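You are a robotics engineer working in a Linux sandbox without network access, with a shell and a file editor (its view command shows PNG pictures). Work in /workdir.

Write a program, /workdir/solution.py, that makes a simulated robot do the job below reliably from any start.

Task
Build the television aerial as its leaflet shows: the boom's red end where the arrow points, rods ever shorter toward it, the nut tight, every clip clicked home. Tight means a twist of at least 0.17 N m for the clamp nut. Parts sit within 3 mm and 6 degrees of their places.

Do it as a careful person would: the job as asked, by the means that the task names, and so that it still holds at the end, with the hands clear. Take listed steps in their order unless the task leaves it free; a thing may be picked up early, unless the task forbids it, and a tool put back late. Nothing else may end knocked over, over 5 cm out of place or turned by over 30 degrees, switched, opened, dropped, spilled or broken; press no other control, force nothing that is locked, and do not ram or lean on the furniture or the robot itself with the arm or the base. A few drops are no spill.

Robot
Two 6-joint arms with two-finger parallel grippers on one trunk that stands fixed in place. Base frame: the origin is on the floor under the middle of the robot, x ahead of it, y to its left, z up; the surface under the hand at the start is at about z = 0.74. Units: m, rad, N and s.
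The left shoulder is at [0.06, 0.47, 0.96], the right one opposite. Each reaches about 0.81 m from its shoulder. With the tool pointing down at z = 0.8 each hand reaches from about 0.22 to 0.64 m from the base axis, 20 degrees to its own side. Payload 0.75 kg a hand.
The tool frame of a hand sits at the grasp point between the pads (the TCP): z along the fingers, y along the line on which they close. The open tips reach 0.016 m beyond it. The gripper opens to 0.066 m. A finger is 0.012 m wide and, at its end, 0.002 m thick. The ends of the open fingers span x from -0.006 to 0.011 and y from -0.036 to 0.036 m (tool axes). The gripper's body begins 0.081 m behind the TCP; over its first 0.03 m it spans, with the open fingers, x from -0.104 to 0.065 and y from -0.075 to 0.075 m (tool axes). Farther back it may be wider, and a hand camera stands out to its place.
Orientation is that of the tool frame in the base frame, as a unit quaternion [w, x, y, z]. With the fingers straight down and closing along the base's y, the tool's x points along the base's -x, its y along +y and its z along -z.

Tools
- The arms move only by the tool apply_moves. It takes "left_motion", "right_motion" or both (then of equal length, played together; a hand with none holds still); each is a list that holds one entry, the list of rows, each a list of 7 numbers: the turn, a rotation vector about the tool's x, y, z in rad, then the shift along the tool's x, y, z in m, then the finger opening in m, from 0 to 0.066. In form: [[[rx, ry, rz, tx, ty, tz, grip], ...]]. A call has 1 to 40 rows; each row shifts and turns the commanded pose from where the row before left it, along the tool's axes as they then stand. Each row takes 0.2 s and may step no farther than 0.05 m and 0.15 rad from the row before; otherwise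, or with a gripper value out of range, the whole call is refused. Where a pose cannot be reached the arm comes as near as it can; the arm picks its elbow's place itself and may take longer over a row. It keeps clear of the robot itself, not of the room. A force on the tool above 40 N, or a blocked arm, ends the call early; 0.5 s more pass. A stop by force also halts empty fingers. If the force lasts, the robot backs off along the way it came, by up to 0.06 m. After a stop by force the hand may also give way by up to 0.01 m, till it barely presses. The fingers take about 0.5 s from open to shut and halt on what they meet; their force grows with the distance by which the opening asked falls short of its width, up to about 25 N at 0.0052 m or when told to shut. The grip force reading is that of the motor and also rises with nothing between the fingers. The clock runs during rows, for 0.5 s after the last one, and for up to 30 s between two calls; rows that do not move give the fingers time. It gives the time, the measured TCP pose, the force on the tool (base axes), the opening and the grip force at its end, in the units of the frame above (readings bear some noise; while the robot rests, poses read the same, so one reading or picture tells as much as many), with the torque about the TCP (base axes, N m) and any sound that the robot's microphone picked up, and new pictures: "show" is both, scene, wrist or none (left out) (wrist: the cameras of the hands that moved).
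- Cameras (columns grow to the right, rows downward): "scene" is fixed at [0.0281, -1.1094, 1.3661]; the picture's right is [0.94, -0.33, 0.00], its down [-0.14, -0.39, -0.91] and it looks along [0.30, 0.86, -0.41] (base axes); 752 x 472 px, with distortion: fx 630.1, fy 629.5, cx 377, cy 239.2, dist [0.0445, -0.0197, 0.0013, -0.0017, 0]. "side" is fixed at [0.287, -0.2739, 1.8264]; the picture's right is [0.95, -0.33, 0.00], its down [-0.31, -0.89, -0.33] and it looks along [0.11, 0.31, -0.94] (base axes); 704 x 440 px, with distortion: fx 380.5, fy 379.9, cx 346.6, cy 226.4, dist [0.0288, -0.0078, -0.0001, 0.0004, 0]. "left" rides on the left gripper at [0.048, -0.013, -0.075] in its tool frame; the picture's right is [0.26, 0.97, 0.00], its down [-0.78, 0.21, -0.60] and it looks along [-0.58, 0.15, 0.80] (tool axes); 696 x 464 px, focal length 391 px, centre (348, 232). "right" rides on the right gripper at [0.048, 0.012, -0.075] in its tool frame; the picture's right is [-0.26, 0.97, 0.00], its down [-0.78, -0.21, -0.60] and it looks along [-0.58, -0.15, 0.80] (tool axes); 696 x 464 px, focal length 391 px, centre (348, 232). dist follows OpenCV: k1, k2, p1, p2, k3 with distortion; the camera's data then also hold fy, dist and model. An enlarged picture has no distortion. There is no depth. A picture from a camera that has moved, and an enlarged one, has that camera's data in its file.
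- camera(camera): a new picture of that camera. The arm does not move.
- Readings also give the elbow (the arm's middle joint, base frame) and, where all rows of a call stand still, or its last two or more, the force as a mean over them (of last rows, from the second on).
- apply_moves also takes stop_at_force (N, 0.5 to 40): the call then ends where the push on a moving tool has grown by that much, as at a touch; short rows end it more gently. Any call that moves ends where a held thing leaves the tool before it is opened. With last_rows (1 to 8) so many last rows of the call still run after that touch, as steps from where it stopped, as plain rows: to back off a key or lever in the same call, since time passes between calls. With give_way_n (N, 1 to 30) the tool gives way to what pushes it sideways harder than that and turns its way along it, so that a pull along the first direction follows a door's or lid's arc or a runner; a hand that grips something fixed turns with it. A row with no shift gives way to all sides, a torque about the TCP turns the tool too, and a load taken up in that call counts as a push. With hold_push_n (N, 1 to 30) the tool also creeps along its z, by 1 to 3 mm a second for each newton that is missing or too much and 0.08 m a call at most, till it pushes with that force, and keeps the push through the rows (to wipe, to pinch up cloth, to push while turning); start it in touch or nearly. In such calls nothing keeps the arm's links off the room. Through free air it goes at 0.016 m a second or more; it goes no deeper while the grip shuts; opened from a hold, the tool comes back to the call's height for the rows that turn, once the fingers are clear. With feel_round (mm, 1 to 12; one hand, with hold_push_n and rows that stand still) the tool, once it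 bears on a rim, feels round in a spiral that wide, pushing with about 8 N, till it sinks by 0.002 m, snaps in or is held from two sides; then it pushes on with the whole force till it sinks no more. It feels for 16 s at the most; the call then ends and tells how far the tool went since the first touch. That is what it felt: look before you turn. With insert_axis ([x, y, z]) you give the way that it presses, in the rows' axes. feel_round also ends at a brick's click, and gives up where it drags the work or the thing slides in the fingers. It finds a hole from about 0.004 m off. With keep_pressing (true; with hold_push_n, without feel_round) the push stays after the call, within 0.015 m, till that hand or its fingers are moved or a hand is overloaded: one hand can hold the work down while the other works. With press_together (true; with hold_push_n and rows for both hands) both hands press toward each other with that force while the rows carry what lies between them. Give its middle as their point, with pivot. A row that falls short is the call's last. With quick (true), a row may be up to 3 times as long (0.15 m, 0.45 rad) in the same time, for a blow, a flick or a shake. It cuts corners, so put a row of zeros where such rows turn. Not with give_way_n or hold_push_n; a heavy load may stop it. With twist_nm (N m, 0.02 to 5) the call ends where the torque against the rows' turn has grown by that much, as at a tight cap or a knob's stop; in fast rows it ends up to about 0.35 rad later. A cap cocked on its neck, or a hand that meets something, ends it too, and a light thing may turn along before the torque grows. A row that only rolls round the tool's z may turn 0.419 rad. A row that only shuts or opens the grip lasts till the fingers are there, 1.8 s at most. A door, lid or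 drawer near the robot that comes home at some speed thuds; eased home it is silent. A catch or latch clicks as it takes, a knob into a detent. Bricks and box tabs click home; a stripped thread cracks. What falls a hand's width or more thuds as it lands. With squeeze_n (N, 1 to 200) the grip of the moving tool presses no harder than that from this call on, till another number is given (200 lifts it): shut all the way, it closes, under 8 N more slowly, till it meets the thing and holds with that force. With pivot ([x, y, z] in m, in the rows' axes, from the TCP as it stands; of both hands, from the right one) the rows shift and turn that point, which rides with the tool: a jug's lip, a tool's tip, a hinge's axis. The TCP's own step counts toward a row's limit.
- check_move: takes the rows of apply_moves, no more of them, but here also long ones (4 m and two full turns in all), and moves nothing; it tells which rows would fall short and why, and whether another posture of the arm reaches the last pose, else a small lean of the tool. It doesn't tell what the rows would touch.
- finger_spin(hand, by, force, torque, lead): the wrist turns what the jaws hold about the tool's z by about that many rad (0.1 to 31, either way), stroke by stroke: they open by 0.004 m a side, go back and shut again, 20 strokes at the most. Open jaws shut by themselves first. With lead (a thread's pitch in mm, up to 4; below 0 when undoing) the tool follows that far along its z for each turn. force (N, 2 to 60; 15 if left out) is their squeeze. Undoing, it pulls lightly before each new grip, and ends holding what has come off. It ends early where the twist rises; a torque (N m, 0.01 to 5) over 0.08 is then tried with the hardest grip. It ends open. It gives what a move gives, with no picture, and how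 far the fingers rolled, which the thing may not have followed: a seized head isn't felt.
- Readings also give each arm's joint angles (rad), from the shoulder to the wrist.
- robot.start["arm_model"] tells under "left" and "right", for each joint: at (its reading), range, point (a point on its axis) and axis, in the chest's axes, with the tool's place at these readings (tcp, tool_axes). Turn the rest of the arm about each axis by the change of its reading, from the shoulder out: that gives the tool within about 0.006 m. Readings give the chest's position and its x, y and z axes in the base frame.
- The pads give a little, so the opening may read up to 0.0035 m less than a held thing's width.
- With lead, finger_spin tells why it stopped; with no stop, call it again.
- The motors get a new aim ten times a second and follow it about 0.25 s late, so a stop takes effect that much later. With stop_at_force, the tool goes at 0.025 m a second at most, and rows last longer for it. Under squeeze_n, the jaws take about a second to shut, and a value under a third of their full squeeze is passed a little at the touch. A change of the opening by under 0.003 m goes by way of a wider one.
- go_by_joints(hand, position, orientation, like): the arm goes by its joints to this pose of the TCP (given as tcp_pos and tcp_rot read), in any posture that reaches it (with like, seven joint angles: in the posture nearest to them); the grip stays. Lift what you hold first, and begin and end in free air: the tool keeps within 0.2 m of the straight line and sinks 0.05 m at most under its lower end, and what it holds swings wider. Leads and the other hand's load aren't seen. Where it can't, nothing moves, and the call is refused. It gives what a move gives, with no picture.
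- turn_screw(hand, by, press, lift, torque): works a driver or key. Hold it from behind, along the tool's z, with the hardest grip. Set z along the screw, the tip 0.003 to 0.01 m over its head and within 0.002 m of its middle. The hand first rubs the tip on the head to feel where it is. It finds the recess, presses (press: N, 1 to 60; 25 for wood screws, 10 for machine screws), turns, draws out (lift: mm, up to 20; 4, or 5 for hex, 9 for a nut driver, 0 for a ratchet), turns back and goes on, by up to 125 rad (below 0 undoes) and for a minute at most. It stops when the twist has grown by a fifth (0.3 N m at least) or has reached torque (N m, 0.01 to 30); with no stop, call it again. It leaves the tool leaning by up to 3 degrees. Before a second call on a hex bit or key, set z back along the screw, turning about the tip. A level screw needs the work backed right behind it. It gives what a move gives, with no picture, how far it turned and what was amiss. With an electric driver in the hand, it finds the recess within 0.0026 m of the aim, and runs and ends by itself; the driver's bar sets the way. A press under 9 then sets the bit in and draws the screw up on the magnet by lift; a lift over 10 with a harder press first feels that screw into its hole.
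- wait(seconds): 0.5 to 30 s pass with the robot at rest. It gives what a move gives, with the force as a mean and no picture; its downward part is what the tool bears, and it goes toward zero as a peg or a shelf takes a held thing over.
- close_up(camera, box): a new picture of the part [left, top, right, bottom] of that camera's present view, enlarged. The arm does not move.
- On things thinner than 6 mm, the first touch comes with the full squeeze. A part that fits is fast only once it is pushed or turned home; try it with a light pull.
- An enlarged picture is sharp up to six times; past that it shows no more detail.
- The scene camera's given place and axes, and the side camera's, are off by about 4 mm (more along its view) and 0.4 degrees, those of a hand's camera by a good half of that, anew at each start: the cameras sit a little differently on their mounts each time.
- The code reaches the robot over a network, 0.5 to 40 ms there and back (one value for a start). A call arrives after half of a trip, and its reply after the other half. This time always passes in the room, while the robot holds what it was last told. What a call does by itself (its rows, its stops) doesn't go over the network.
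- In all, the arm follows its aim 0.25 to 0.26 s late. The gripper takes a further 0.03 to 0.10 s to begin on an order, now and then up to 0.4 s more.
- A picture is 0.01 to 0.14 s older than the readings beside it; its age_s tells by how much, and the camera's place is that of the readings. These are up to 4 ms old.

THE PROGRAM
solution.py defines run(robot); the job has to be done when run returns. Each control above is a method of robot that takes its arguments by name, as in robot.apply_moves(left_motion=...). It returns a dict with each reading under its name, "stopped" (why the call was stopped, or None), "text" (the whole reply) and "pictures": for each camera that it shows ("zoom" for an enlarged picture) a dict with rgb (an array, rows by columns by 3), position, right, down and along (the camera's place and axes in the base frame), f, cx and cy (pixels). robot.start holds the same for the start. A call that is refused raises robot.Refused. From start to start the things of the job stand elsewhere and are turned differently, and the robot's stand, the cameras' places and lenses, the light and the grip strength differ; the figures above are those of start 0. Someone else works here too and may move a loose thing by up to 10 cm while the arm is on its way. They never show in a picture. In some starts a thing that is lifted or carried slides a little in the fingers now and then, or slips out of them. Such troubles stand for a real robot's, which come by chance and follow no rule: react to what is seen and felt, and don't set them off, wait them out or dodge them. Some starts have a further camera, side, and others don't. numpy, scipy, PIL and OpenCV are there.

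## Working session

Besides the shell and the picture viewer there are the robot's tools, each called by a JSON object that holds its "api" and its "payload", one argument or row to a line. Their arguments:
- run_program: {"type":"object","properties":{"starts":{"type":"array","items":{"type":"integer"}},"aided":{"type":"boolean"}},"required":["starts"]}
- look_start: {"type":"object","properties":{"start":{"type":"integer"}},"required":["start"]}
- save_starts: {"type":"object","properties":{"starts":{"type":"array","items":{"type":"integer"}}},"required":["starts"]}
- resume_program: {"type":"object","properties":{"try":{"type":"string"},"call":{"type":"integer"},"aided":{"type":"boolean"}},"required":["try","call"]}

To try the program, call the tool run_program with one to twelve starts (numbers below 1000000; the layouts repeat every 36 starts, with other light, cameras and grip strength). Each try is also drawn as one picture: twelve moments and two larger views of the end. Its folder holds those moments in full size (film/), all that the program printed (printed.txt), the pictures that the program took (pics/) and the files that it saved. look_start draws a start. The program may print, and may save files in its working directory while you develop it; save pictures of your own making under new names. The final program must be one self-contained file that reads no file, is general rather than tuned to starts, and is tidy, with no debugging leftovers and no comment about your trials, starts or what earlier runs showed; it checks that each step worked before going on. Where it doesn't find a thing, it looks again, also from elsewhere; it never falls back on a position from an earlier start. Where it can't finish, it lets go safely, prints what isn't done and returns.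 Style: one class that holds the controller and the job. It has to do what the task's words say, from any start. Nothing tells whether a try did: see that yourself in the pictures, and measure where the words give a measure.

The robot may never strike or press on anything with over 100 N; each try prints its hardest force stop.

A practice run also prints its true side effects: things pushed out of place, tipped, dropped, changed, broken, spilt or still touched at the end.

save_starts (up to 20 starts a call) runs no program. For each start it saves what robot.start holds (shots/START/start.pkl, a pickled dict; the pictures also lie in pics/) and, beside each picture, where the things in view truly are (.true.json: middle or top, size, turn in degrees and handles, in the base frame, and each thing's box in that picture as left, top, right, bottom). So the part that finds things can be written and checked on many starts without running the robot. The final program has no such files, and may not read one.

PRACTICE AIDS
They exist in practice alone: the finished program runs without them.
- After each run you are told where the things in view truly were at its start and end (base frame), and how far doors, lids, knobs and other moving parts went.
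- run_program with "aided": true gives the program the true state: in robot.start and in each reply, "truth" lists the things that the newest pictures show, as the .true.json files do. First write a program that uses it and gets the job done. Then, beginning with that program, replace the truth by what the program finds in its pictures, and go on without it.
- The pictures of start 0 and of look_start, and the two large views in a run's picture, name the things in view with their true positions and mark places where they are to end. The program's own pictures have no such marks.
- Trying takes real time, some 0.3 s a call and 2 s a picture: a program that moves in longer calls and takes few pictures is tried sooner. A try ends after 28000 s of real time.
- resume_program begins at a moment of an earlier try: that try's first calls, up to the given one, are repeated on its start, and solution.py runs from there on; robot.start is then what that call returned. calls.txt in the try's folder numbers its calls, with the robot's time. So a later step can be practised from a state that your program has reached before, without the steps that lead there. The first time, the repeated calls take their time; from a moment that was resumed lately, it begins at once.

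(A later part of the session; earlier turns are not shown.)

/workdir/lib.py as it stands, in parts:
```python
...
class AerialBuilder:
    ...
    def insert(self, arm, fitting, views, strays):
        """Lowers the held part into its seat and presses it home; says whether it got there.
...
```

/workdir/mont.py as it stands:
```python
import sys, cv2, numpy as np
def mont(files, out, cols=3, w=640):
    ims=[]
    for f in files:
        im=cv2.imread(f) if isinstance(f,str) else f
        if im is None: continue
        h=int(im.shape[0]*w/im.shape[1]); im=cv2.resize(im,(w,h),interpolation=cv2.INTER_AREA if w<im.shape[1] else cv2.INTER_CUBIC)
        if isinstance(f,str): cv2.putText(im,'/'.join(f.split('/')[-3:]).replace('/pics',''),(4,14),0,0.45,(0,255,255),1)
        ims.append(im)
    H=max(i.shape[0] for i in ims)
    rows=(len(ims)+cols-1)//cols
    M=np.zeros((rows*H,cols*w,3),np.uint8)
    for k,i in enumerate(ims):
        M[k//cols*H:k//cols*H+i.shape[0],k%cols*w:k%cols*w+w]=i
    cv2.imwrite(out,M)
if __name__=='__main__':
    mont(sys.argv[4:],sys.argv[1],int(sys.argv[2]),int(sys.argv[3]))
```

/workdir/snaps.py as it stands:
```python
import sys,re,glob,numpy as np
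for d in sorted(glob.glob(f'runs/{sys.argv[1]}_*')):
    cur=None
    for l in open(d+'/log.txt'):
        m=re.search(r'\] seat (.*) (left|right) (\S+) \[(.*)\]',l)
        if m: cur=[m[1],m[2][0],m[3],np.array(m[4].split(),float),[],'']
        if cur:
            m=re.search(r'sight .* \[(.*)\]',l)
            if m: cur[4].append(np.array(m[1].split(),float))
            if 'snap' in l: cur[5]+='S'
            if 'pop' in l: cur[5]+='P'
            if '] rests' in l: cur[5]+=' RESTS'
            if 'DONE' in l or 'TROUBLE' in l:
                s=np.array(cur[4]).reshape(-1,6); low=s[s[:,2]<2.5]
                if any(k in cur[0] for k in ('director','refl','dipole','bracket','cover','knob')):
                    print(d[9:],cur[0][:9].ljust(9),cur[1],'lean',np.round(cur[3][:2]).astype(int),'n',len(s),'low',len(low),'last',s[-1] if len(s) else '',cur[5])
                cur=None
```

```bash
cd /workdir && awk '/seat dipole/{p=1} p' runs/045_start40/log.txt | grep -v "SAVED\|settle\|  off " | cut -c1-140 | head -90
```

```text
[885.3 c436] seat dipole right 0.0466 [  -0.4   -0.  -100. ]
[893.8 c438]  f230 track dipole v [171] 0.63 of 568 [-0.2 -0.1 -2.  -3.6 -0.3  1.3]
[895.1 c439]  f231 track dipole v [171, 172] 0.67 of 660 [ 0.3 -0.1  0.4  4.4  0.5 -0.5]
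[899.7 c442] gripped dipole 41.8 43 32.9
[901.2 c443]  f232 hold dipole v [173] 0.56 of 752 [-0.   0.  -0.1 -6.6  1.8  1.5]
[905.3 c445]  f233 hold dipole v [174] 0.59 of 751 [ 0.  -0.   0.1  2.8  3.6  0.3]
[905.3 c445]  f234 track foot v [174] 0.64 of 828 [ 1.  -0.5 -0.4  9.4  1.4  1.2]
[905.3 c445] sight dipole [ 1.3  2.1 33.5 -4.1 12.9  2.4]
[906.7 c447]  f235 hold dipole v [175] 0.57 of 753 [ 0.   0.  -0.  -0.6 -0.1  0.1]
[906.7 c447]  f236 track foot v [174, 175] 0.65 of 796 [-0.1 -0.4 -0.2 -0.7  2.7 -1.1]
[906.7 c447] sight dipole [ 0.4 -0.2 16.8  0.9 -0.4  3.1]
[909.4 c449]  f237 hold dipole v [176] 0.59 of 747 [0.  0.  0.  0.  2.4 0.2]
[909.4 c449]  f238 track foot v [175, 176] 0.66 of 720 [ 0.  -0.   0.1 -0.9 -0.6 -0.3]
[909.4 c449] sight dipole [-0.9  0.3  1.5  1.3  4.1 -2.5]
[910.9 c450]    ROBOT ['heard: snap']
[915.0 c454]  f239 track foot v [177] 0.62 of 1851 [ 0.5 -0.9  1.3  0.6 -1.  -1.6]
[915.0 c454]  f240 check dipole v [177] 0.59 of 570 [-0.3 -0.1  0.4 -9.2  7.9 -5.3]
[915.0 c454] DONE dipole
[915.0 c454] seat balun right 0.586 [  -0.6    0.8 -100. ]
[917.4 c455]  f241 track balun v [178] 0.50 of 232 [0.2 0.1 0.6 0.1 0.1 2.3]
[918.8 c456]  f242 track balun v [178, 179] 0.43 of 308 [-0.2 -0.1  0.2  0.7  2.2  2. ]
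[923.5 c459] gripped balun 12.7 14 33.1
[925.0 c460]  f243 hold balun v [180] 0.41 of 315 [ 0.1  0.2  0.  -1.3 11.9  1.9]
[930.5 c462]  f244 hold balun v [181] 0.42 of 312 [-0.1  0.  -0.1 -4.3 -3.8 -3.5]
[930.5 c462]  f245 track foot v [181] 0.65 of 636 [ 0.2  0.1 -0.5  0.9 -4.2 -0.5]
[930.5 c462] sight balun [-0.2  0.4 33.3 -1.  -5.9  6.5]
[931.8 c464]  f246 hold balun v [182] 0.43 of 313 [ 0.1  0.1 -0.2 -2.1 -2.3  1.3]
[931.8 c464]  f247 track foot v [181, 182] 0.65 of 710 [ 0.   0.1  0.2  0.3 -0.3  0.5]
[931.8 c464] sight balun [-0.5 -0.1 17.3  5.7 -1.4 -1.4]
[934.4 c466]  f248 hold balun v [183] 0.36 of 306 [ -1.1  -0.2   0.5   5.4 -31.5   0.8]
[934.4 c466]  f249 track foot v [182, 183] 0.66 of 767 [-0.1 -0.1  0.1  1.5  0.9  0.4]
[934.4 c466] sight balun [  0.9  -0.7   0.9  -5.6 -30.1  -0.7]
[935.9 c468]  f250 hold balun v [184] 0.36 of 275 [ 0.1 -0.   0.2 -0.9  9.7  0.3]
[935.9 c468]  f251 track foot v [183, 184] 0.65 of 777 [-0.2 -0.1  0.   0.6  0.4 -0.4]
[935.9 c468] sight balun [  0.6  -0.6   0.6  -3.9 -20.7  -0.7]
[940.7 c472]  f252 track foot v [185] 0.55 of 909 [ 0.7 -0.1 -0.  -0.8 -5.5 -2.1]
[940.7 c472]  f253 check balun v [185] 0.41 of 213 [ 0.  -0.2  0.4 -3.   4.4  0.8]
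[940.7 c472] DONE balun
[940.7 c472] seat cover right 0.39 [ -0.7 -12.  -99.3]
[943.7 c473]  f254 track cover v [186] 0.92 of 144 [ 0.1 -0.8 -1.1  7.2  8.  -1.7]
[945.0 c474]  f255 track cover v [186, 187] 0.90 of 191 [-0.3 -0.1 -0.5 -5.4 -1.3 -0.6]
[948.2 c476] gripped cover 42.2 43 32.9
[949.9 c477]  f256 hold cover v [188] 0.82 of 231 [ 0.1 -0.1  0.2 -5.9 -6.2  2.7]
[953.5 c479]  f257 poor hold cover v [189] 0.64 of 231 [0.]
[953.5 c479]  f258 hold cover v [189] 0.64 of 231 [ -0.4   0.1   0.1  -1.5 -53.7  -4.3]
[953.5 c479]  f259 track foot v [189] 0.59 of 486 [-0.8  0.2 -1.  -4.4  4.7  2.1]
[953.5 c479] sight cover [ 0.5 -0.7 33.2 -4.8 41.4  3.9]
[955.2 c481]  f260 hold cover v [190] 0.67 of 231 [ 0.2 -0.   0.1 -1.3 51.9  2.1]
[955.2 c481]  f261 track foot v [189, 190] 0.61 of 514 [-0.4 -0.1  0.2  2.7  0.1  2. ]
[955.2 c481] sight cover [  1.   -0.2  18.1  -0.4 -46.   -9.7]
[956.7 c483]  f262 hold cover v [191] 0.65 of 231 [ -0.3  -0.   -0.    2.6 -54.5   3. ]
[956.7 c483]  f263 track foot v [190, 191] 0.59 of 508 [ 0.4 -0.4  0.1 -0.4  0.4 -1.7]
[956.7 c483] sight cover [ 0.5 -0.8 14.2 -2.1 47.8 -2.5]
[958.1 c485]  f264 hold cover v [192] 0.69 of 230 [ 0.3  0.1 -0.1 -1.9 55.7 -2.5]
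[958.1 c485]  f265 track foot v [191, 192] 0.62 of 530 [ 0.3  0.2  0.5  0.3 -0.7  0.2]
[958.1 c485] sight cover [  0.4  -0.2  12.   -4.3 -54.5  -2. ]
[960.3 c487]  f266 hold cover v [193] 0.71 of 230 [-0.   0.  -0.  -0.5 -2.  -0.9]
[960.3 c487]  f267 track foot v [192, 193] 0.60 of 508 [-0.   0.5  0.2  2.5  1.2 -1.6]
[960.3 c487] sight cover [-0.8 -0.   0.9  1.7  2.7 -0.2]
[962.0 c488]    ROBOT ['heard: snap']
[966.0 c492]  f268 track foot v [194] 0.67 of 518 [-0.  -0.4  0.  -0.6 -1.1 -0.1]
[966.0 c492]  f269 check cover v [194] 0.84 of 147 [-0.  -0.   0.2 -0.7  2.1 -0.2]
[966.0 c492] DONE cover
[966.0 c492] seat bracket right 12.3 [  3.4  50.8 -86.1]
[970.3 c493]  f270 track bracket v [195] 0.75 of 373 [-1.  -0.5 -1.9  3.5 -2.5  0.6]
[971.9 c494]  f271 track bracket v [195, 196] 0.63 of 510 [-0.7 -0.6  0.3  0.6  3.6  0.3]
[981.4 c500] gripped bracket 22 23 32.8
[982.9 c501]  f272 hold bracket v [197] 0.63 of 531 [-0.4  0.1  0.  -9.3  3.4  4.6]
[988.0 c503]  f273 hold bracket v [198] 0.73 of 538 [ 0.2 -0.   0.  -0.4  2.7 -0.6]
[988.0 c503]  f274 track foot v [198] 0.51 of 550 [ 0.7 -0.6 -1.2 -5.3  2.6 -0.7]
[988.0 c503] sight bracket [ -0.   -0.1  32.1 -11.8   1.7   7.3]
[989.2 c505]  f275 hold bracket v [199] 0.70 of 537 [ 0.   0.  -0.  -0.3 -0.2 -0.2]
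[989.2 c505]  f276 track foot v [198, 199] 0.51 of 465 [ 0.   0.1 -0.1 -0.1 -0.5 -1.2]
[989.2 c505] sight bracket [-0.3 -0.9 16.5 -2.5  1.8  7.2]
[992.0 c507]  f277 hold bracket v [200] 0.66 of 524 [ 0.1 -0.  -0.1  1.2  0.1  0.4]
[992.0 c507]  f278 track foot v [199, 200] 0.46 of 386 [ 0.3  0.3 -0.1 -3.7 -3.6  0.4]
[992.0 c507] sight bracket [-1.2  0.2  0.8 -0.  -0.3 -0.9]
[993.6 c508]    ROBOT ['heard: snap']
[997.6 c512]  f279 track foot v [201] 0.59 of 1335 [-0.3 -0.5  0.3  2.3  4.3 -0.2]
[997.6 c512]  f280 check bracket v [201] 0.71 of 373 [-0.2 -0.1  0.1 -4.4 -2.6 -5.3]
[997.6 c512] DONE bracket
[997.6 c512] seat low reflector right 2.12 [  -0.5    0.4 -100. ]
[1004.5 c513]  f281 track low reflector v [202] 0.57 of 153 [-1.  -0.5 -2.8  1.2 -1.6 -0. ]
[1005.9 c514]  f282 track low reflector v [202, 203] 0.60 of 189 [-0.1 -0.4 -1.2 -0.8 -2.   3.9]
[1009.1 c516] gripped low reflector 10.8 12 33.3
[1010.6 c517]  f283 hold low reflector v [204] 0.41 of 164 [  0.2  -0.2  -0.4  -0.8  -5.8 -10.9]
[1015.0 c519]  f284 hold low reflector v [205] 0.62 of 165 [-0.  -0.2  0.   7.4  3.1  6.3]
[1015.0 c519]  f285 track foot v [205] 0.65 of 656 [-1.1  0.6  1.6  6.8  1.4  5. ]
[1015.0 c519] sight low reflector [-0.8  0.5 32.6 -4.1 -9.9 -7.1]
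[1016.4 c521]  f286 hold low reflector v [206] 0.63 of 168 [ 0.   0.  -0.1 -0.   0.5  0.3]
```

```bash
cd /workdir && awk '/seat high/{p=1} p' runs/045_start40/log.txt | grep -v "SAVED\|settle\|  off \| hold " | cut -c1-130 | head -60; grep -E "^c(529|53[0-9]|540) " runs/045_start40/readings.txt | cut -c1-150
```

```text
[1025.0 c528] seat high reflector right 0.712 [  -0.6    1.  -100. ]
[1027.5 c529]  f292 track high reflector v [209] 0.75 of 144 [-0.8 -0.3 -2.3  1.6  1.3 -0.3]
[1028.9 c530]  f293 track high reflector v [209, 210] 0.70 of 181 [ 0.1 -0.4 -0.5  1.4  0.5  0.9]
[1033.7 c533] gripped high reflector 10.8 12 32.6
[1038.1 c535]    ROBOT ['heard: pop']
[1038.1 c536]  f296 track foot v [212] 0.46 of 880 [ -1.4   0.1  -1.   -1.4   2.2 -12.1]
[1038.1 c536] sight high reflector [ 0.3 -1.5 24.6 -5.9  4.9  6.2]
[1039.2 c538]  f298 track foot v [212, 213] 0.45 of 922 [0.1 0.2 0.4 0.5 0.6 2. ]
[1039.2 c538] sight high reflector [ 0.1  0.1 19.4 -8.9 -4.6  0.4]
[1042.2 c540]  f300 track foot v [213, 214] 0.44 of 967 [-0.  -0.4 -0.4 -1.3 -0.  -0.8]
[1042.2 c540] sight high reflector [  0.6  -0.7   4.7 -10.3  -6.9   2.3]
[1044.0 c542]  f302 track foot v [214, 215] 0.42 of 966 [-0.  -0.1 -0.1 -1.3 -0.4  0.8]
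[1044.0 c542] sight high reflector [-0.6 -0.6  2.4 -6.6 -0.3  4.2]
[1045.7 c544]  f304 track foot v [215, 216] 0.43 of 954 [ 0.1  0.1  0.2  1.  -0.2 -1.2]
[1045.7 c544] sight high reflector [-1.   0.   0.7 38.7  0.5 -2.3]
[1047.5 c546]  f306 track foot v [216, 217] 0.44 of 966 [ 0.1  0.  -0.1  0.3  1.6 -1.7]
[1047.5 c546] sight high reflector [-1.   0.1 -0.5 43.1  2.9 -2.3]
[1049.3 c547]    ROBOT ['heard: snap']
[1053.9 c551]  f307 track foot v [218] 0.49 of 857 [-0.4  0.3  0.5  4.2 -0.8 -0.1]
[1053.9 c551]  f308 check high reflector v [218] 0.67 of 152 [ 0.   0.1 -0.2  3.5 -3.4 -4.7]
[1053.9 c551] DONE high reflector
[1053.9 c551] press high reflector 13 14
[1059.9 c552]  f309 track high reflector v [219] 0.66 of 150 [  0.4  -0.3  -0.3 -11.7  -9.7  -4.1]
[1061.5 c553]  f310 track high reflector v [219, 220] 0.62 of 200 [-0.3  0.4  0.5  1.3  0.5  1. ]
[1066.2 c556] gripped high reflector 10.8 12 33.2
[1075.4 c564]  f311 track foot v [221] 0.41 of 1364 [  1.3  -0.1   0.1 -11.1  -6.2   1.5]
[1075.4 c564] press high reflector 13 14
[1081.5 c565]  f312 track high reflector v [222] 0.70 of 136 [ 0.5 -0.4 -2.3  0.2 -0.3  0.3]
[1083.0 c566]  f313 track high reflector v [222, 223] 0.68 of 165 [ 0.4 -0.5 -0.8  0.6 -0.3  0.2]
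[1087.7 c569] gripped high reflector 10.8 12 33.1
[1096.8 c577]  f314 track foot v [224] 0.43 of 548 [-1.2 -1.  -1.1 -8.5  0.3 -8.1]
[1096.8 c577] press low reflector 13 14
[1099.4 c578]  f315 track low reflector v [225] 0.68 of 133 [ 1.8 -1.6 -3.3  7.6  0.   0.7]
[1100.8 c579]  f316 track low reflector v [225, 226] 0.72 of 178 [-0.   0.4 -0.7  1.1 -0.4 -0.4]
[1103.9 c581] gripped low reflector 4.4 6 32.9
[1113.5 c589]  f317 track foot v [227] 0.34 of 426 [ 2.9  6.2 -5.2 28.5  5.4  4.6]
[1113.5 c589] press cover 13 14
[1117.2 c590]  f318 track cover v [228] 0.12 of 145 [  2.4   3.9   0.1 -21.1  -8.8  10. ]
[1117.2 c590] TROUBLE the cover is not where it was
[1129.8 c595]  f319 track foot v [232, 233] 0.27 of 1318 [-0.9 -2.2 -0.8 -8.6  0.4 -0.3]
[1129.8 c595] TROUBLE the foot is not where it was
[1143.0 c600]  f320 find foot v [237, 238] 0.61 of 1686 [0.]
[1171.8 c605]  f321 track foot v [242, 243] 0.48 of 1316 [-0.6 -0.6  0.6  7.4 -2.5 -0.7]
[1171.8 c605]  f322 check cover v [242, 243] 0.27 of 114 [  -1.6    2.6    3.2 -134.9    1.4   55.6]
[1279.2 c637]  f323 find cover v [288, 282] 0.51 of 30 [0.]
[1279.2 c637] TROUBLE no arm can get at the cover
[1305.5 c643]  f324 find cover v [303, 304] 0.51 of 65 [0.]
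[1305.5 c643] shift cover left 1.99 [287.4  40.5 736.7] -98.8
[1314.7 c644]  f325 track cover v [305] 0.53 of 112 [-8.  -3.2 -0.7 -0.3 -0.   0.6]
[1316.1 c645]  f326 track cover v [305, 306] 0.48 of 149 [-1.2 -0.4 -4.2  0.1  0.1 -1.1]
[1319.6 c647] gripped cover 0 43 25.3
[1323.4 c650] TROUBLE the fingers did not close on the cover
[1336.3 c655]  f327 find cover v [310, 311] 0.52 of 66 [0.]
[1336.3 c655] shift cover left 3.4 [287.4  40.5 736.7] -98.8
[1347.1 c656]  f328 track cover v [312] 0.25 of 139 [ 0.6  3.  -0.2 -1.1 -0.  -7.2]
[1347.1 c656] TROUBLE the cover is not where it was
[1361.0 c661]  f329 find cover v [316, 317] 0.52 of 67 [0.]
[1361.0 c661] shift cover left 1.73 [287.4  40.5 736.7] 81.2
[1370.3 c662]  f330 track cover v [318] 0.54 of 105 [-8.1 -2.9 -0.3 -0.2 -0.2  2.1]
[1371.7 c663]  f331 track cover v [318, 319] 0.47 of 152 [-1.4 -0.8 -3.6 -0.1  0.2 -0.5]
c529 1027.5 r [ 550.7 -261.6  836.7] F [ 2.2 -0.3  3.9] T [ 0. 33.  0.] q [20.  43.2 65.6  7.7 71.4 17.6] w 65.7 0
c530 1028.9 r [ 548.8 -263.4  788.8] F [2.7 1.4 5. ] T [-21.  31.   8.] q [19.9 46.9 68.4  7.8 65.  17.9] w 29.8 0
c531 1031.0 r [ 548.1 -264.7  762.1] F [-1.  -2.  -0.8] T [ 0. 21. -1.] q [19.8 49.5 68.9  7.8 62.  17.4] w 29.8 0
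c532 1032.6 r [ 549.9 -263.1  764.4] F [ 2.1  1.  -0.9] T [ 2. 10.  3.] q [19.8 49.5 68.4  8.  62.2 17.5] w 29.8 0
c533 1033.7 r [ 550.  -263.1  764.4] F [-0.2 -0.8  0.4] T [ 1. -1. -3.] q [19.8 49.5 68.4  8.  62.2 17.5] w 10.8 33
c534 1035.4 r [ 550.6 -264.3  803.6] F [ 4.9  1.1 -5.3] T [ 1.  0. -4.] q [19.7 45.7 67.6  7.8 66.9 18. ] w 10.8 33
c535 1038.1 r [ 435.8 -298.3  919.3] F [7.1 3.6 1.6] T [-15.  26.  12.] q [21.1 15.5 96.   8.7 70.  26.1] w 10.8 33
c537 1039.2 r [ 434.6 -298.6  914.4] F [1.9 1.  3.9] T [-7. 20.  9.] q [20.9 15.6 97.   9.2 68.8 26. ] w 10.8 33
c539 1042.2 r [ 435.1 -298.2  899.5] F [ 1.8 -0.5  4.6] T [-18.  24.   6.] q [20.9 16.7 98.4  9.3 66.1 25.9] w 10.8 32
```

```bash
cd /workdir && export OMP_NUM_THREADS=1 && python3 off.py runs/045_start6 f162 f163 f164 f165 f166 v116 2>&1 | tail -3;  grep -E "^c(28[3-9]|29[6-9]|300) " runs/045_start6/readings.txt | cut -c1-150
```

```text
c284 543.8 l [383.6 395.6 769.6] F [-6.7 -0.2  6.3] T [-26.   7. -17.] q [ 13.3  32.7 128.7 -69.   53.7  62.1] w 12.9 0
c285 545.6 l [385.4 382.6 758.3] F [-10.8  14.9  16. ] T [ 1. 27. -7.] q [ 11.   34.9 129.  -73.7  52.2  65.7] w 12.2 0
c286 547.0 l [385.2 382.5 758.5] F [-5.4  0.7  5.2] T [22.  1. 14.] q [ 11.   34.9 128.9 -73.5  52.3  65.5] w 12.2 0
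c287 548.1 l [386.1 382.4 758.8] F [-1.2  1.   0.9] T [-23.   3. -12.] q [ 10.9  34.8 128.8 -73.5  52.2  65.5] w 0.0 24
c288 549.4 l [386.1 381.9 758.8] F [-5.8  0.8  1.1] T [-16.   0.   4.] q [ 10.8  34.8 128.8 -73.5  52.2  65.3] w 0.0 24
c289 550.7 l [386.2 381.4 759.4] F [ 0.6 -0.6  0.4] T [13.  0.  2.] q [ 10.8  34.8 128.8 -73.6  52.4  65.5] w 12.9 0
c296 581.8 l [374.5 426.4 800. ] F [-7.1 -0.6  5. ] T [-22.  13. -17.] q [  18.7   27.4  127.5  -57.5   59.2 -122.8] w 66.1 0
c297 583.3 l [377.3 391.6 770.2] F [2.3 2.7 4. ] T [-25.   6. -17.] q [  12.5   32.5  128.5  -66.4   54.2 -117.2] w 12.5 0
c298 585.3 l [380.  378.2 758.3] F [-12.3   9.8  13.3] T [33.  0. 17.] q [  10.1   34.9  128.1  -70.2   52.9 -114.9] w 12.2 0
c299 586.6 l [379.8 378.2 758.3] F [-3.2 -0.5  1.6] T [11.  1. 15.] q [  10.1   34.9  128.1  -70.1   52.9 -115. ] w 12.2 0
c300 587.8 l [379.9 378.3 758.3] F [-1.5  0.7 -0.5] T [-29.   4.  -1.] q [  10.1   34.9  128.1  -70.1   52.9 -115. ] w 0.0 25
```

View /workdir/tmp/m.png

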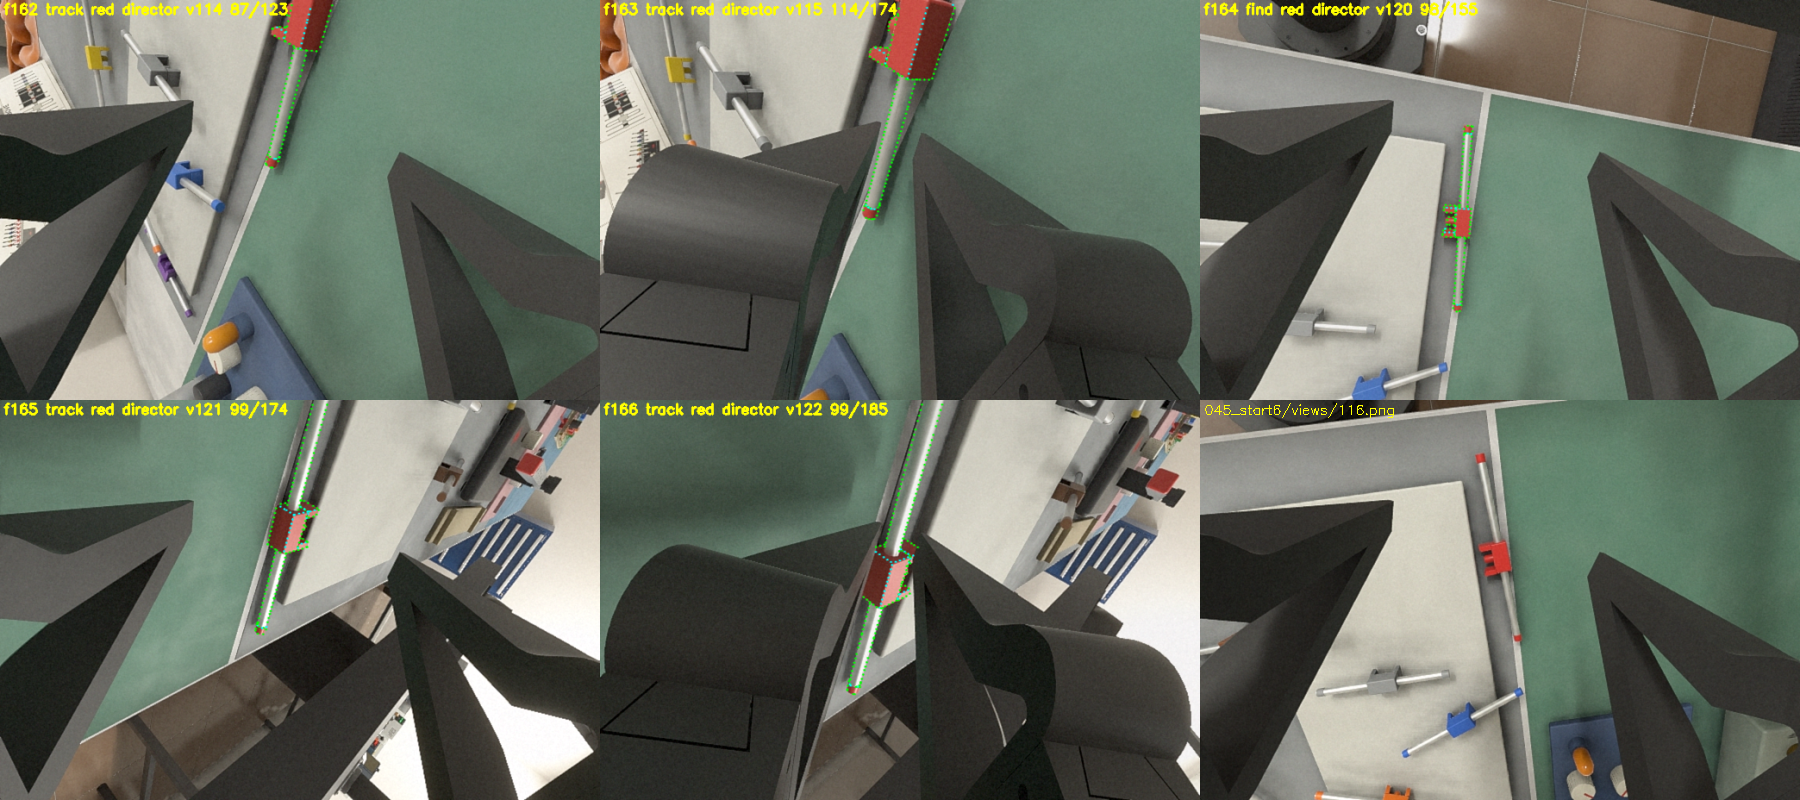

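```bash
cd /workdir && export OMP_NUM_THREADS=1 && f(){ grep -n -B$3 -A$4 "$2" runs/045_start$1/log.txt | grep -v "SAVED\|settle\|  off " | cut -d- -f2- | cut -c1-130; echo; }; f 8 "c117\] TROUBLE" 8 5; f 8 "c618\] TROUBLE" 16 3;  f 8 "c653\] TROUBLE" 12 3; f 19 "c54\] TROUBLE" 10 3; python3 - <<'E'
import sys; sys.path.insert(0,'/workdir')
from off import *
ims=['runs/045_start40/views/209.png','runs/045_start40/views/211.png','runs/045_start40/views/212.png','runs/045_start40/views/218.png']
mont(ims,'tmp/m.png',4,450)
E
```

```text
[258.4 c109] gripped red director 10.9 12 29
[259.9 c110]  f60 hold red director v [61] 0.59 of 196 [-0.1 -0.6 -0.6  3.6 -0.  -1.6]
[265.4 c112]  f61 hold red director v [62] 0.62 of 198 [-0.1 -0.   0.1 -2.5  3.  -1. ]
[271.5 c117]  f62 track red director v [63] 0.72 of 152 [-1.1 -0.5 -2.   2.   1.8 -8.8]
120:[271.5 c117] TROUBLE no arm can get at the boom
[284.7 c122]  f63 find boom v [67, 68] 0.79 of 260 [0.]
[284.7 c122] seat boom right 1.07 [  -1.5    0.3 -100. ]
[299.7 c123]  f64 track boom v [69] 0.93 of 366 [-3.   0.8  0.9 -7.2 -1.5  2.3]
[301.1 c124]  f65 track boom v [69, 70] 0.85 of 419 [-0.2  0.3  0.3 -2.3  3.  -0.6]

[1119.1 c608]  f343 track foot v [244] 0.63 of 621 [ 0.3  0.3 -0.2  8.9 -4.3  3.4]
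[1119.1 c608] sight low reflector [-4.7 -0.3 37.6 -7.4 -7.4 -6.8]
[1120.4 c610]  f344 hold low reflector v [245] 0.58 of 199 [ 0.  -0.  -0.   0.2 -0.7 -0.2]
[1120.4 c610]  f345 track foot v [244, 245] 0.66 of 594 [ 0.5 -0.2 -0.5  0.7  2.2 -0.5]
[1120.4 c610] sight low reflector [-0.5 -0.7 18.6  2.2 -0.5 -2.6]
[1123.2 c612]  f346 hold low reflector v [246] 0.58 of 204 [-0.  -0.   0.1  0.1  0.5  0.1]
[1123.2 c612]  f347 track foot v [245, 246] 0.58 of 493 [ 0.6  0.7  0.5 -0.   0.1 -3. ]
[1123.2 c612] sight low reflector [ 0.2  0.9 -0.1 -2.1  3.   3.8]
[1124.7 c614]  f348 hold low reflector v [247] 0.58 of 191 [ 0.   0.1 -0.1 -2.1  0.4  0.3]
[1124.7 c614]  f349 track foot v [246, 247] 0.41 of 478 [ 0.6 -0.8 -0.4  1.4 -5.5 -0.6]
[1124.7 c614] sight low reflector [ 0.4  1.1 -1.  -1.8 -0.8  6.1]
[1126.1 c616]  f350 hold low reflector v [248] 0.57 of 192 [-0.  -0.  -0.   0.3 -0.4 -0.5]
[1126.1 c616]  f351 track foot v [247, 248] 0.59 of 486 [-0.5  0.8  1.4 11.3  3.9  1.1]
[1126.1 c616] sight low reflector [  0.3   0.9  -0.1   2.  -12.6   5.5]
[1127.6 c618]  f352 hold low reflector v [249] 0.58 of 199 [ 0.  -0.  -0.   0.6  0.1 -0.1]
[1127.6 c618]  f353 track foot v [248, 249] 0.28 of 475 [  0.2  -1.   -1.  -18.3  -9.7  -1.8]
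678:[1127.6 c618] TROUBLE the foot is not where it was
[1140.4 c625]  f354 track low reflector v [250] 0.59 of 160 [-0.  -0.9  1.4 -0.5  2.   2.3]
[1155.9 c630]  f355 find foot v [254, 255] 0.48 of 1640 [0.]

[1195.3 c645] sight low reflector [ 0.8 -0.7 15.  -1.7 -1.9  4.9]
[1197.8 c647]  f365 hold low reflector v [262] 0.58 of 231 [ 0.   0.  -0.  -1.1  0.9  1.5]
[1197.8 c647]  f366 track foot v [261, 262] 0.60 of 488 [ 1.   0.1 -0.3  1.  -2.  -1. ]
[1197.8 c647] sight low reflector [-0.4 -0.7  2.8 -4.4 -2.4 -4.4]
[1199.3 c649]  f367 hold low reflector v [263] 0.58 of 233 [-0.   0.  -0.   0.2 -0.7 -0.7]
[1199.3 c649]  f368 track foot v [262, 263] 0.61 of 484 [-0.   0.1  0.6  0.2 -2.5 -1.9]
[1199.3 c649] sight low reflector [-0.5 -0.   1.7  0.7 -0.1  1.8]
[1201.0 c651]  f369 hold low reflector v [264] 0.58 of 222 [-0.  -0.   0.   0.4 -0.9  0. ]
[1201.0 c651]  f370 track foot v [263, 264] 0.61 of 483 [ 0.1 -0.1 -0.1  0.5 -0.6 -1.5]
[1201.0 c651] sight low reflector [-0.5  0.   1.7  1.9  1.5  5.4]
[1202.7 c653]  f371 hold low reflector v [265] 0.57 of 234 [ 0.   0.   0.  -1.6  0.8 -0.9]
[1202.7 c653]  f372 track foot v [264, 265] 0.27 of 500 [ 0.6  1.8 -0.8 -2.6 -0.6 -4.3]
714:[1202.7 c653] TROUBLE the foot is not where it was
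[1215.5 c660]  f373 track low reflector v [266] 0.65 of 166 [-1.9 -1.7  1.   0.2 -2.7 -8.9]
[1229.5 c665]  f374 find foot v [270, 271] 0.50 of 1601 [0.]

[120.8 c42]  f33 track balun v [38, 39] 0.37 of 310 [-0.1 -0.2  1.1  1.4  1.2  0.9]
[124.0 c44] gripped balun 12.9 14 28.4
[125.5 c45]  f34 hold balun v [40] 0.35 of 313 [-0.2  0.1 -0.3 -4.   3.1  1.6]
[131.5 c47]  f35 hold balun v [41] 0.33 of 313 [-0.1  0.   0.2 -9.2  8.9 -1.7]
[138.2 c52]  f36 track balun v [42] 0.41 of 226 [ 0.2 -0.1  0.5  1.9 -2.2 -1.2]
[138.2 c52] shift foot left 7 [425.  -80.  736.4] 85
[146.8 c54]  f37 track foot v [43] 0.03 of 607 [  1.5  -0.5   0.5  -1.    1.3 -78.2]
60:[146.8 c54] TROUBLE the foot is not where it was
[162.5 c59]  f38 find foot v [47, 48] 0.60 of 508 [0.]
[162.5 c59] shift foot left 7.11 [420.  -70.  735.4] 90
```

View /workdir/tmp/m.png

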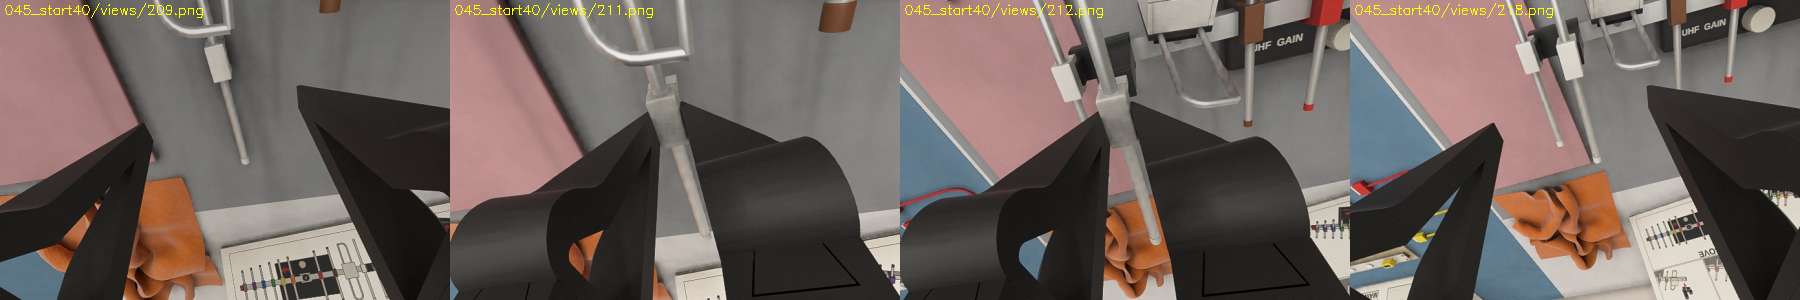

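```bash
cd /workdir && export OMP_NUM_THREADS=1 && cat seq.py | head -20; python3 seq.py 045_start8 610 619; python3 seq.py 045_start8 645 654;  python3 seq.py 045_start8 672 692; python3 snaps.py 045 | tail -30
```

```text
import sys,re
run,a,b=sys.argv[1],int(sys.argv[2]),int(sys.argv[3])
R={}
for l in open(f'runs/{run}/readings.txt'):
    c=int(l.split()[0][1:]); R[c]=l
for l in open(f'runs/{run}/log.txt'):
    m=re.match(r'\[\S+ c(\d+)\] (.*)',l)
    if m and a<=int(m[1])<=b and (len(sys.argv)>4 or not re.search(r' f\d+ |SAVED|settle',l)):
        t=m[2][:110]
        if 'sight' in t:
            r=R[int(m[1])] if int(m[1]) in R else R[int(m[1])-1]; g=re.findall(r'\[[^\]]*\]',r); t='S '+t[t.index('['):]+' tcp'+g[0]+' F'+g[1]+' '+r.split(' w ')[1].strip()
        print(m[1],re.sub(' +',' ',t))
610 S [-0.5 -0.7 18.6 2.2 -0.5 -2.6] tcp[ 410.2 -284.5 878.3] F[1.4 1.3 5.3] 10.9 29
612 S [ 0.2 0.9 -0.1 -2.1 3. 3.8] tcp[ 411.6 -284.3 860.2] F[2.4 1. 7.2] 10.9 29
614 S [ 0.4 1.1 -1. -1.8 -0.8 6.1] tcp[ 411.6 -285.4 858.6] F[ 3. 0.9 10.2] 10.9 29
616 S [ 0.3 0.9 -0.1 2. -12.6 5.5] tcp[ 411.5 -285.4 858.5] F[ 0.7 -0.4 9.3] 10.9 29
618 TROUBLE the foot is not where it was
645 S [ 0.8 -0.7 15. -1.7 -1.9 4.9] tcp[ 410.3 -283.9 873.6] F[2.7 1.4 5.2] 10.9 28
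647 S [-0.4 -0.7 2.8 -4.4 -2.4 -4.4] tcp[ 410.5 -285. 860.8] F[1.3 1.5 5.5] 10.9 29
649 S [-0.5 -0. 1.7 0.7 -0.1 1.8] tcp[ 409.3 -284.9 860.3] F[ 0.2 -0.3 6.1] 10.9 29
651 S [-0.5 0. 1.7 1.9 1.5 5.4] tcp[ 409. -285.1 860.1] F[0.8 0.4 9. ] 10.9 29
653 TROUBLE the foot is not where it was
673 S [-4.2 0.8 37.2 5.7 -0.3 -2.5] tcp[ 409. -281.2 898.9] F[2.4 0.1 5.1] 10.9 29
675 S [ 0.2 -0.2 19.4 8.1 -1.7 0.5] tcp[ 408.1 -285.1 880.4] F[1.9 0.2 4.8] 10.9 29
677 S [ 0.5 0.5 0.5 2.3 -2.7 -1.4] tcp[ 408.7 -285. 861.7] F[0.7 0.8 4.3] 10.9 29
678  ROBOT ['heard: snap']
682 DONE low reflector
682 seat high reflector right 0.352 [ -1.1 0.8 -100. ]
687 gripped high reflector 10.9 12 28.9
687  off [ 0.3 -0.3 0.1 1.2 0.4 -0.4]
690 S [-1.7 3.3 31.1 8.4 -2.7 4.3] tcp[ 407.3 -252.8 929.4] F[-5.6 -3.6 1.4] 10.9 29
692 S [ 1.2 -1.1 18.8 -7.6 -7.5 2.1] tcp[ 411.6 -250. 916.6] F[1.5 0.4 4.7] 10.9 30
start5 red direc r lean [0 0] n 4 low 0 last [-1.  -0.2  4.7  4.9  2.7  0. ] S
start5 brown dir r lean [0 0] n 4 low 2 last [-0.7  1.  -0.8  0.9  1.1  1. ] S
start5 orange di r lean [13  0] n 4 low 2 last [-0.   0.8 -0.5  3.7  0.3  3.2] S
start5 yellow di l lean [26 -1] n 3 low 1 last [-0.5 -0.4  0.3 -1.2  1.   0.6] S
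start5 green dir l lean [13  0] n 3 low 1 last [ 0.   0.5  0.  -2.1  3.5 -1.6] S
start5 blue dire l lean [13  0] n 3 low 1 last [-0.6  0.   0.7  4.2 -6.2  4.6] S
start5 purple di l lean [0 0] n 3 low 1 last [-0.6  0.3  1.5 -3.7  3.2  0.1] S
start5 grey dire l lean [0 0] n 4 low 2 last [-0.8  0.3 -0.1  0.4 -1.6  3.5] S
start5 dipole    r lean [ 0 26] n 3 low 0 last [ 0.9 -0.4  5.8  0.1  2.8  1.6] S
start5 cover     r lean [0 1] n 8 low 1 last [-0.3  0.3  1.1 -2.8 -6.1 -0.3] S
start5 bracket   r lean [-1  0] n 2 low 0 last [-0.7 -0.8 17.5 -1.8 -1.2 -1.5] S
start5 low refle r lean [0 0] n 4 low 2 last [ 0.5  0.4 -0.5  4.1  1.1  8.4] S
start5 high refl r lean [0 0] n 6 low 2 last [-0.8 -0.  -0.6 -4.1  3.7 -2.5] S
start6 knob      r lean [0 0] n 4 low 1 last [ -0.5  -0.4   0.8  -0.3 -14.5  -0.5] S
start8 knob      r lean [12  2] n 4 low 0 last [ 0.8 -0.4  3.9 -2.9 -1.2 -3.4] S
start8 red direc r lean [-1 -1] n 2 low 0 last [ 0.7 -1.4 17.8  0.6  3.3  5.6] S
start8 brown dir r lean [12 -1] n 18 low 14 last [ 0.3  0.3  0.2 -5.   6.7  1.7]  RESTS
start8 orange di r lean [11  1] n 18 low 14 last [ 0.9 -0.2  0.4  3.6 -9.3  9. ]  RESTS
start8 yellow di l lean [24  1] n 4 low 1 last [-0.4 -0.1  1.4  1.7 -2.9  4.8] S
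start8 green dir l lean [50  0] n 4 low 2 last [ 0.5  0.4 -0.6 -4.7 -4.2 -0.9] S
start8 blue dire l lean [60  0] n 5 low 2 last [ 0.6  0.4  0.6  4.   0.5 -0.9] S
start8 purple di l lean [0 0] n 4 low 1 last [ 0.6  1.2  0.6 -5.9 -4.2  0.2] S
start8 grey dire l lean [0 1] n 3 low 1 last [-0.4 -0.1  0.4 -7.2  0.1  1.2] S
start8 dipole    r lean [0 0] n 2 low 0 last [-0.1  1.2 17.1  2.9  3.  -2.8] S
start8 cover     r lean [0 0] n 3 low 1 last [-0.1 -0.1  0.4 -2.8 -3.2  3.4] S
start8 bracket   r lean [0 1] n 4 low 1 last [ 0.2  0.   1.5 -3.   0.4 -0.7] S
start8 low refle r lean [-2  0] n 5 low 3 last [  0.3   0.9  -0.1   2.  -12.6   5.5] 
start8 low refle r lean [-1  0] n 6 low 2 last [-0.5  0.   1.7  1.9  1.5  5.4] 
start8 low refle r lean [-1  0] n 3 low 1 last [ 0.5  0.5  0.5  2.3 -2.7 -1.4] S
start8 high refl r lean [-1  1] n 9 low 2 last [-0.8 -0.1 -0.1 -6.5  1.4  3.4] S
```

```bash
cd /workdir && export OMP_NUM_THREADS=1 && python3 seq.py 045_start8 305 366 | head -48; python3 snaps.py 045 | grep -v " S$"; python3 seq.py 045_start16 432 466
```

```text
309 gripped brown director 10.9 12 28.8
309  off [-1.1 1. -1.4 -0.7 -3.1 1.9]
313 S [ 2.2 0.1 36.4 -5.4 -8.3 10.7] tcp[ 401.2 -162. 871.6] F[1.3 1. 4.9] 10.9 29
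315 S [ 1.5 1.1 17.8 0.1 -8.4 4.6] tcp[ 400.5 -163. 852.2] F[1.7 1.5 5.3] 10.9 28
317 S [ 0.1 0.5 14.3 -0.6 0.2 -0.6] tcp[ 400.9 -163.7 848.9] F[-6.8 -5.7 3.5] 10.9 29
319 S [ 0.1 0.4 1.4 -0.9 3.5 3.6] tcp[ 400.9 -163.6 836.2] F[2.5 2.4 4.3] 10.9 29
321 S [-0.3 0.6 0.6 -2.1 6.5 -0.8] tcp[ 400.6 -163.9 834.8] F[3.7 1.9 6.8] 10.9 29
323 S [-0.3 0.5 0.4 -4.9 9.3 0.1] tcp[ 400.7 -163.9 834.3] F[6. 5.1 9.2] 10.9 29
325 S [-0.3 0.6 0.2 -6.5 13.2 1.6] tcp[ 400.5 -163.7 834.4] F[2.4 2.9 9. ] 10.9 29
327 S [-0.3 0.6 0.1 -2.9 11.7 2.4] tcp[ 400.5 -163.8 834.2] F[ 7.1 7.4 12. ] 10.9 29
329 S [-0.3 0.7 0. -4.1 12.3 -0.2] tcp[ 400.6 -163.7 834. ] F[ 6.1 6.4 12.7] 10.9 30
331 S [-0.4 0.6 0.3 -5.1 16.5 -0.1] tcp[ 400.6 -163.7 834. ] F[ 2.3 1.4 14.5] 10.9 29
334 S [-0.5 -0.7 18.3 1.4 -6.1 3.8] tcp[ 401.4 -164.7 850.7] F[1.4 1. 4. ] 10.9 29
336 S [ 0.8 0.3 0. -3.9 -11.4 3.5] tcp[ 400.7 -163. 834.9] F[ 1. -0.1 6.7] 10.9 29
338 S [ 0.5 0.2 0.3 -5.7 -6.3 -2.3] tcp[ 400.7 -163.2 834.6] F[-3.3 -1.6 7. ] 10.9 29
340 S [ 0.2 0.2 0.5 -4.2 0.4 -1.8] tcp[ 400.9 -163.3 834.1] F[-3.6 -4.1 10. ] 10.9 29
342 S [ 0.2 0.2 0.5 -5.4 2.3 -1.1] tcp[ 400.7 -163.5 834.2] F[ 6. 5.4 11.5] 10.9 29
344 S [ 0.3 0.2 0.3 -6.8 2.9 0.2] tcp[ 400.8 -163.2 833.9] F[ 2.9 3.6 11.8] 10.9 29
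346 S [ 0.3 0.2 0.2 -6.7 5. 1. ] tcp[ 400.6 -163.3 833.8] F[ 5.4 4.3 11.6] 10.9 29
348 S [ 0.3 0.3 0.2 -5. 6.7 1.7] tcp[ 400.3 -163.4 833.5] F[ 0.6 1.7 16.3] 10.9 29
348 rests brown director
352 DONE brown director
352 press brown director 2 3
356 gripped brown director 10.9 12 29.4
356  off [-0.9 -0.1 0.2 1.1 1.3 1.4]
357  ROBOT ['heard: snap']
361 seat orange director right 0.924 [ 11.1 1.4 -99.4]
366 gripped orange director 10.9 12 29.3
366  off [ 0.6 -0.2 -0.7 -1.8 5. -2.5]
start16 purple di l lean [13  0] n 14 low 10 last [  0.2   0.8   1.3   6.  -19.8  -4.3]  RESTS
start40 high refl r lean [-1  1] n 6 low 3 last [-1.   0.1 -0.5 43.1  2.9 -2.3] PS
start8 brown dir r lean [12 -1] n 18 low 14 last [ 0.3  0.3  0.2 -5.   6.7  1.7]  RESTS
start8 orange di r lean [11  1] n 18 low 14 last [ 0.9 -0.2  0.4  3.6 -9.3  9. ]  RESTS
start8 low refle r lean [-2  0] n 5 low 3 last [  0.3   0.9  -0.1   2.  -12.6   5.5] 
start8 low refle r lean [-1  0] n 6 low 2 last [-0.5  0.   1.7  1.9  1.5  5.4] 
433 S [-0.3 0.7 1.3 3.1 -8.2 -1.2] tcp[426.2 63. 829.9] F[-4. 4.5 7.6] 11.3 32
435 S [ -0.1 0.8 1.3 6.5 -15.5 -2.1] tcp[425.7 63.4 828.9] F[ 6.7 -6.9 12.8] 11.3 32
438 S [ 0.2 -1.6 14.7 4.5 13.4 -2.8] tcp[426.9 63.8 844.4] F[-2.6 3.7 2.9] 11.3 32
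440 S [-0.7 -0.8 13.7 -1.2 8.4 -1.3] tcp[425.5 62.9 843.9] F[-4.3 6.1 1.7] 11.3 32
442 S [-0.1 0.7 1.4 -2. -0. -1.6] tcp[424.4 63.3 831. ] F[-4.1 5.1 3. ] 11.3 32
444 S [ 0.1 0.7 1.4 1.6 -4.9 -0.8] tcp[424.3 63.5 831. ] F[-8.3 10.2 5. ] 11.3 32
446 S [ 0.1 0.8 1.4 1.8 -8.1 0.2] tcp[424.3 63.7 830.4] F[ 3.7 -3.2 9. ] 11.3 32
448 S [ 0.2 0.8 1.3 5.8 -15.4 -2.7] tcp[424. 63.9 829.4] F[-5.3 7.1 6.9] 11.3 32
450 S [ 0.2 0.8 1.3 6. -19.8 -4.3] tcp[423.7 63.9 828.4] F[ 4.8 -4.8 10.1] 11.3 32
450 rests purple director
454 DONE purple director
454 press purple director 7 8
459 gripped purple director 10.8 12 32.7
459  off [ 0.1 -0.3 1.1 3.2 -0.6 3.8]
460  ROBOT ['heard: snap']
464 seat grey director left 1.93 [ 25.8 0.4 -96.6]
```

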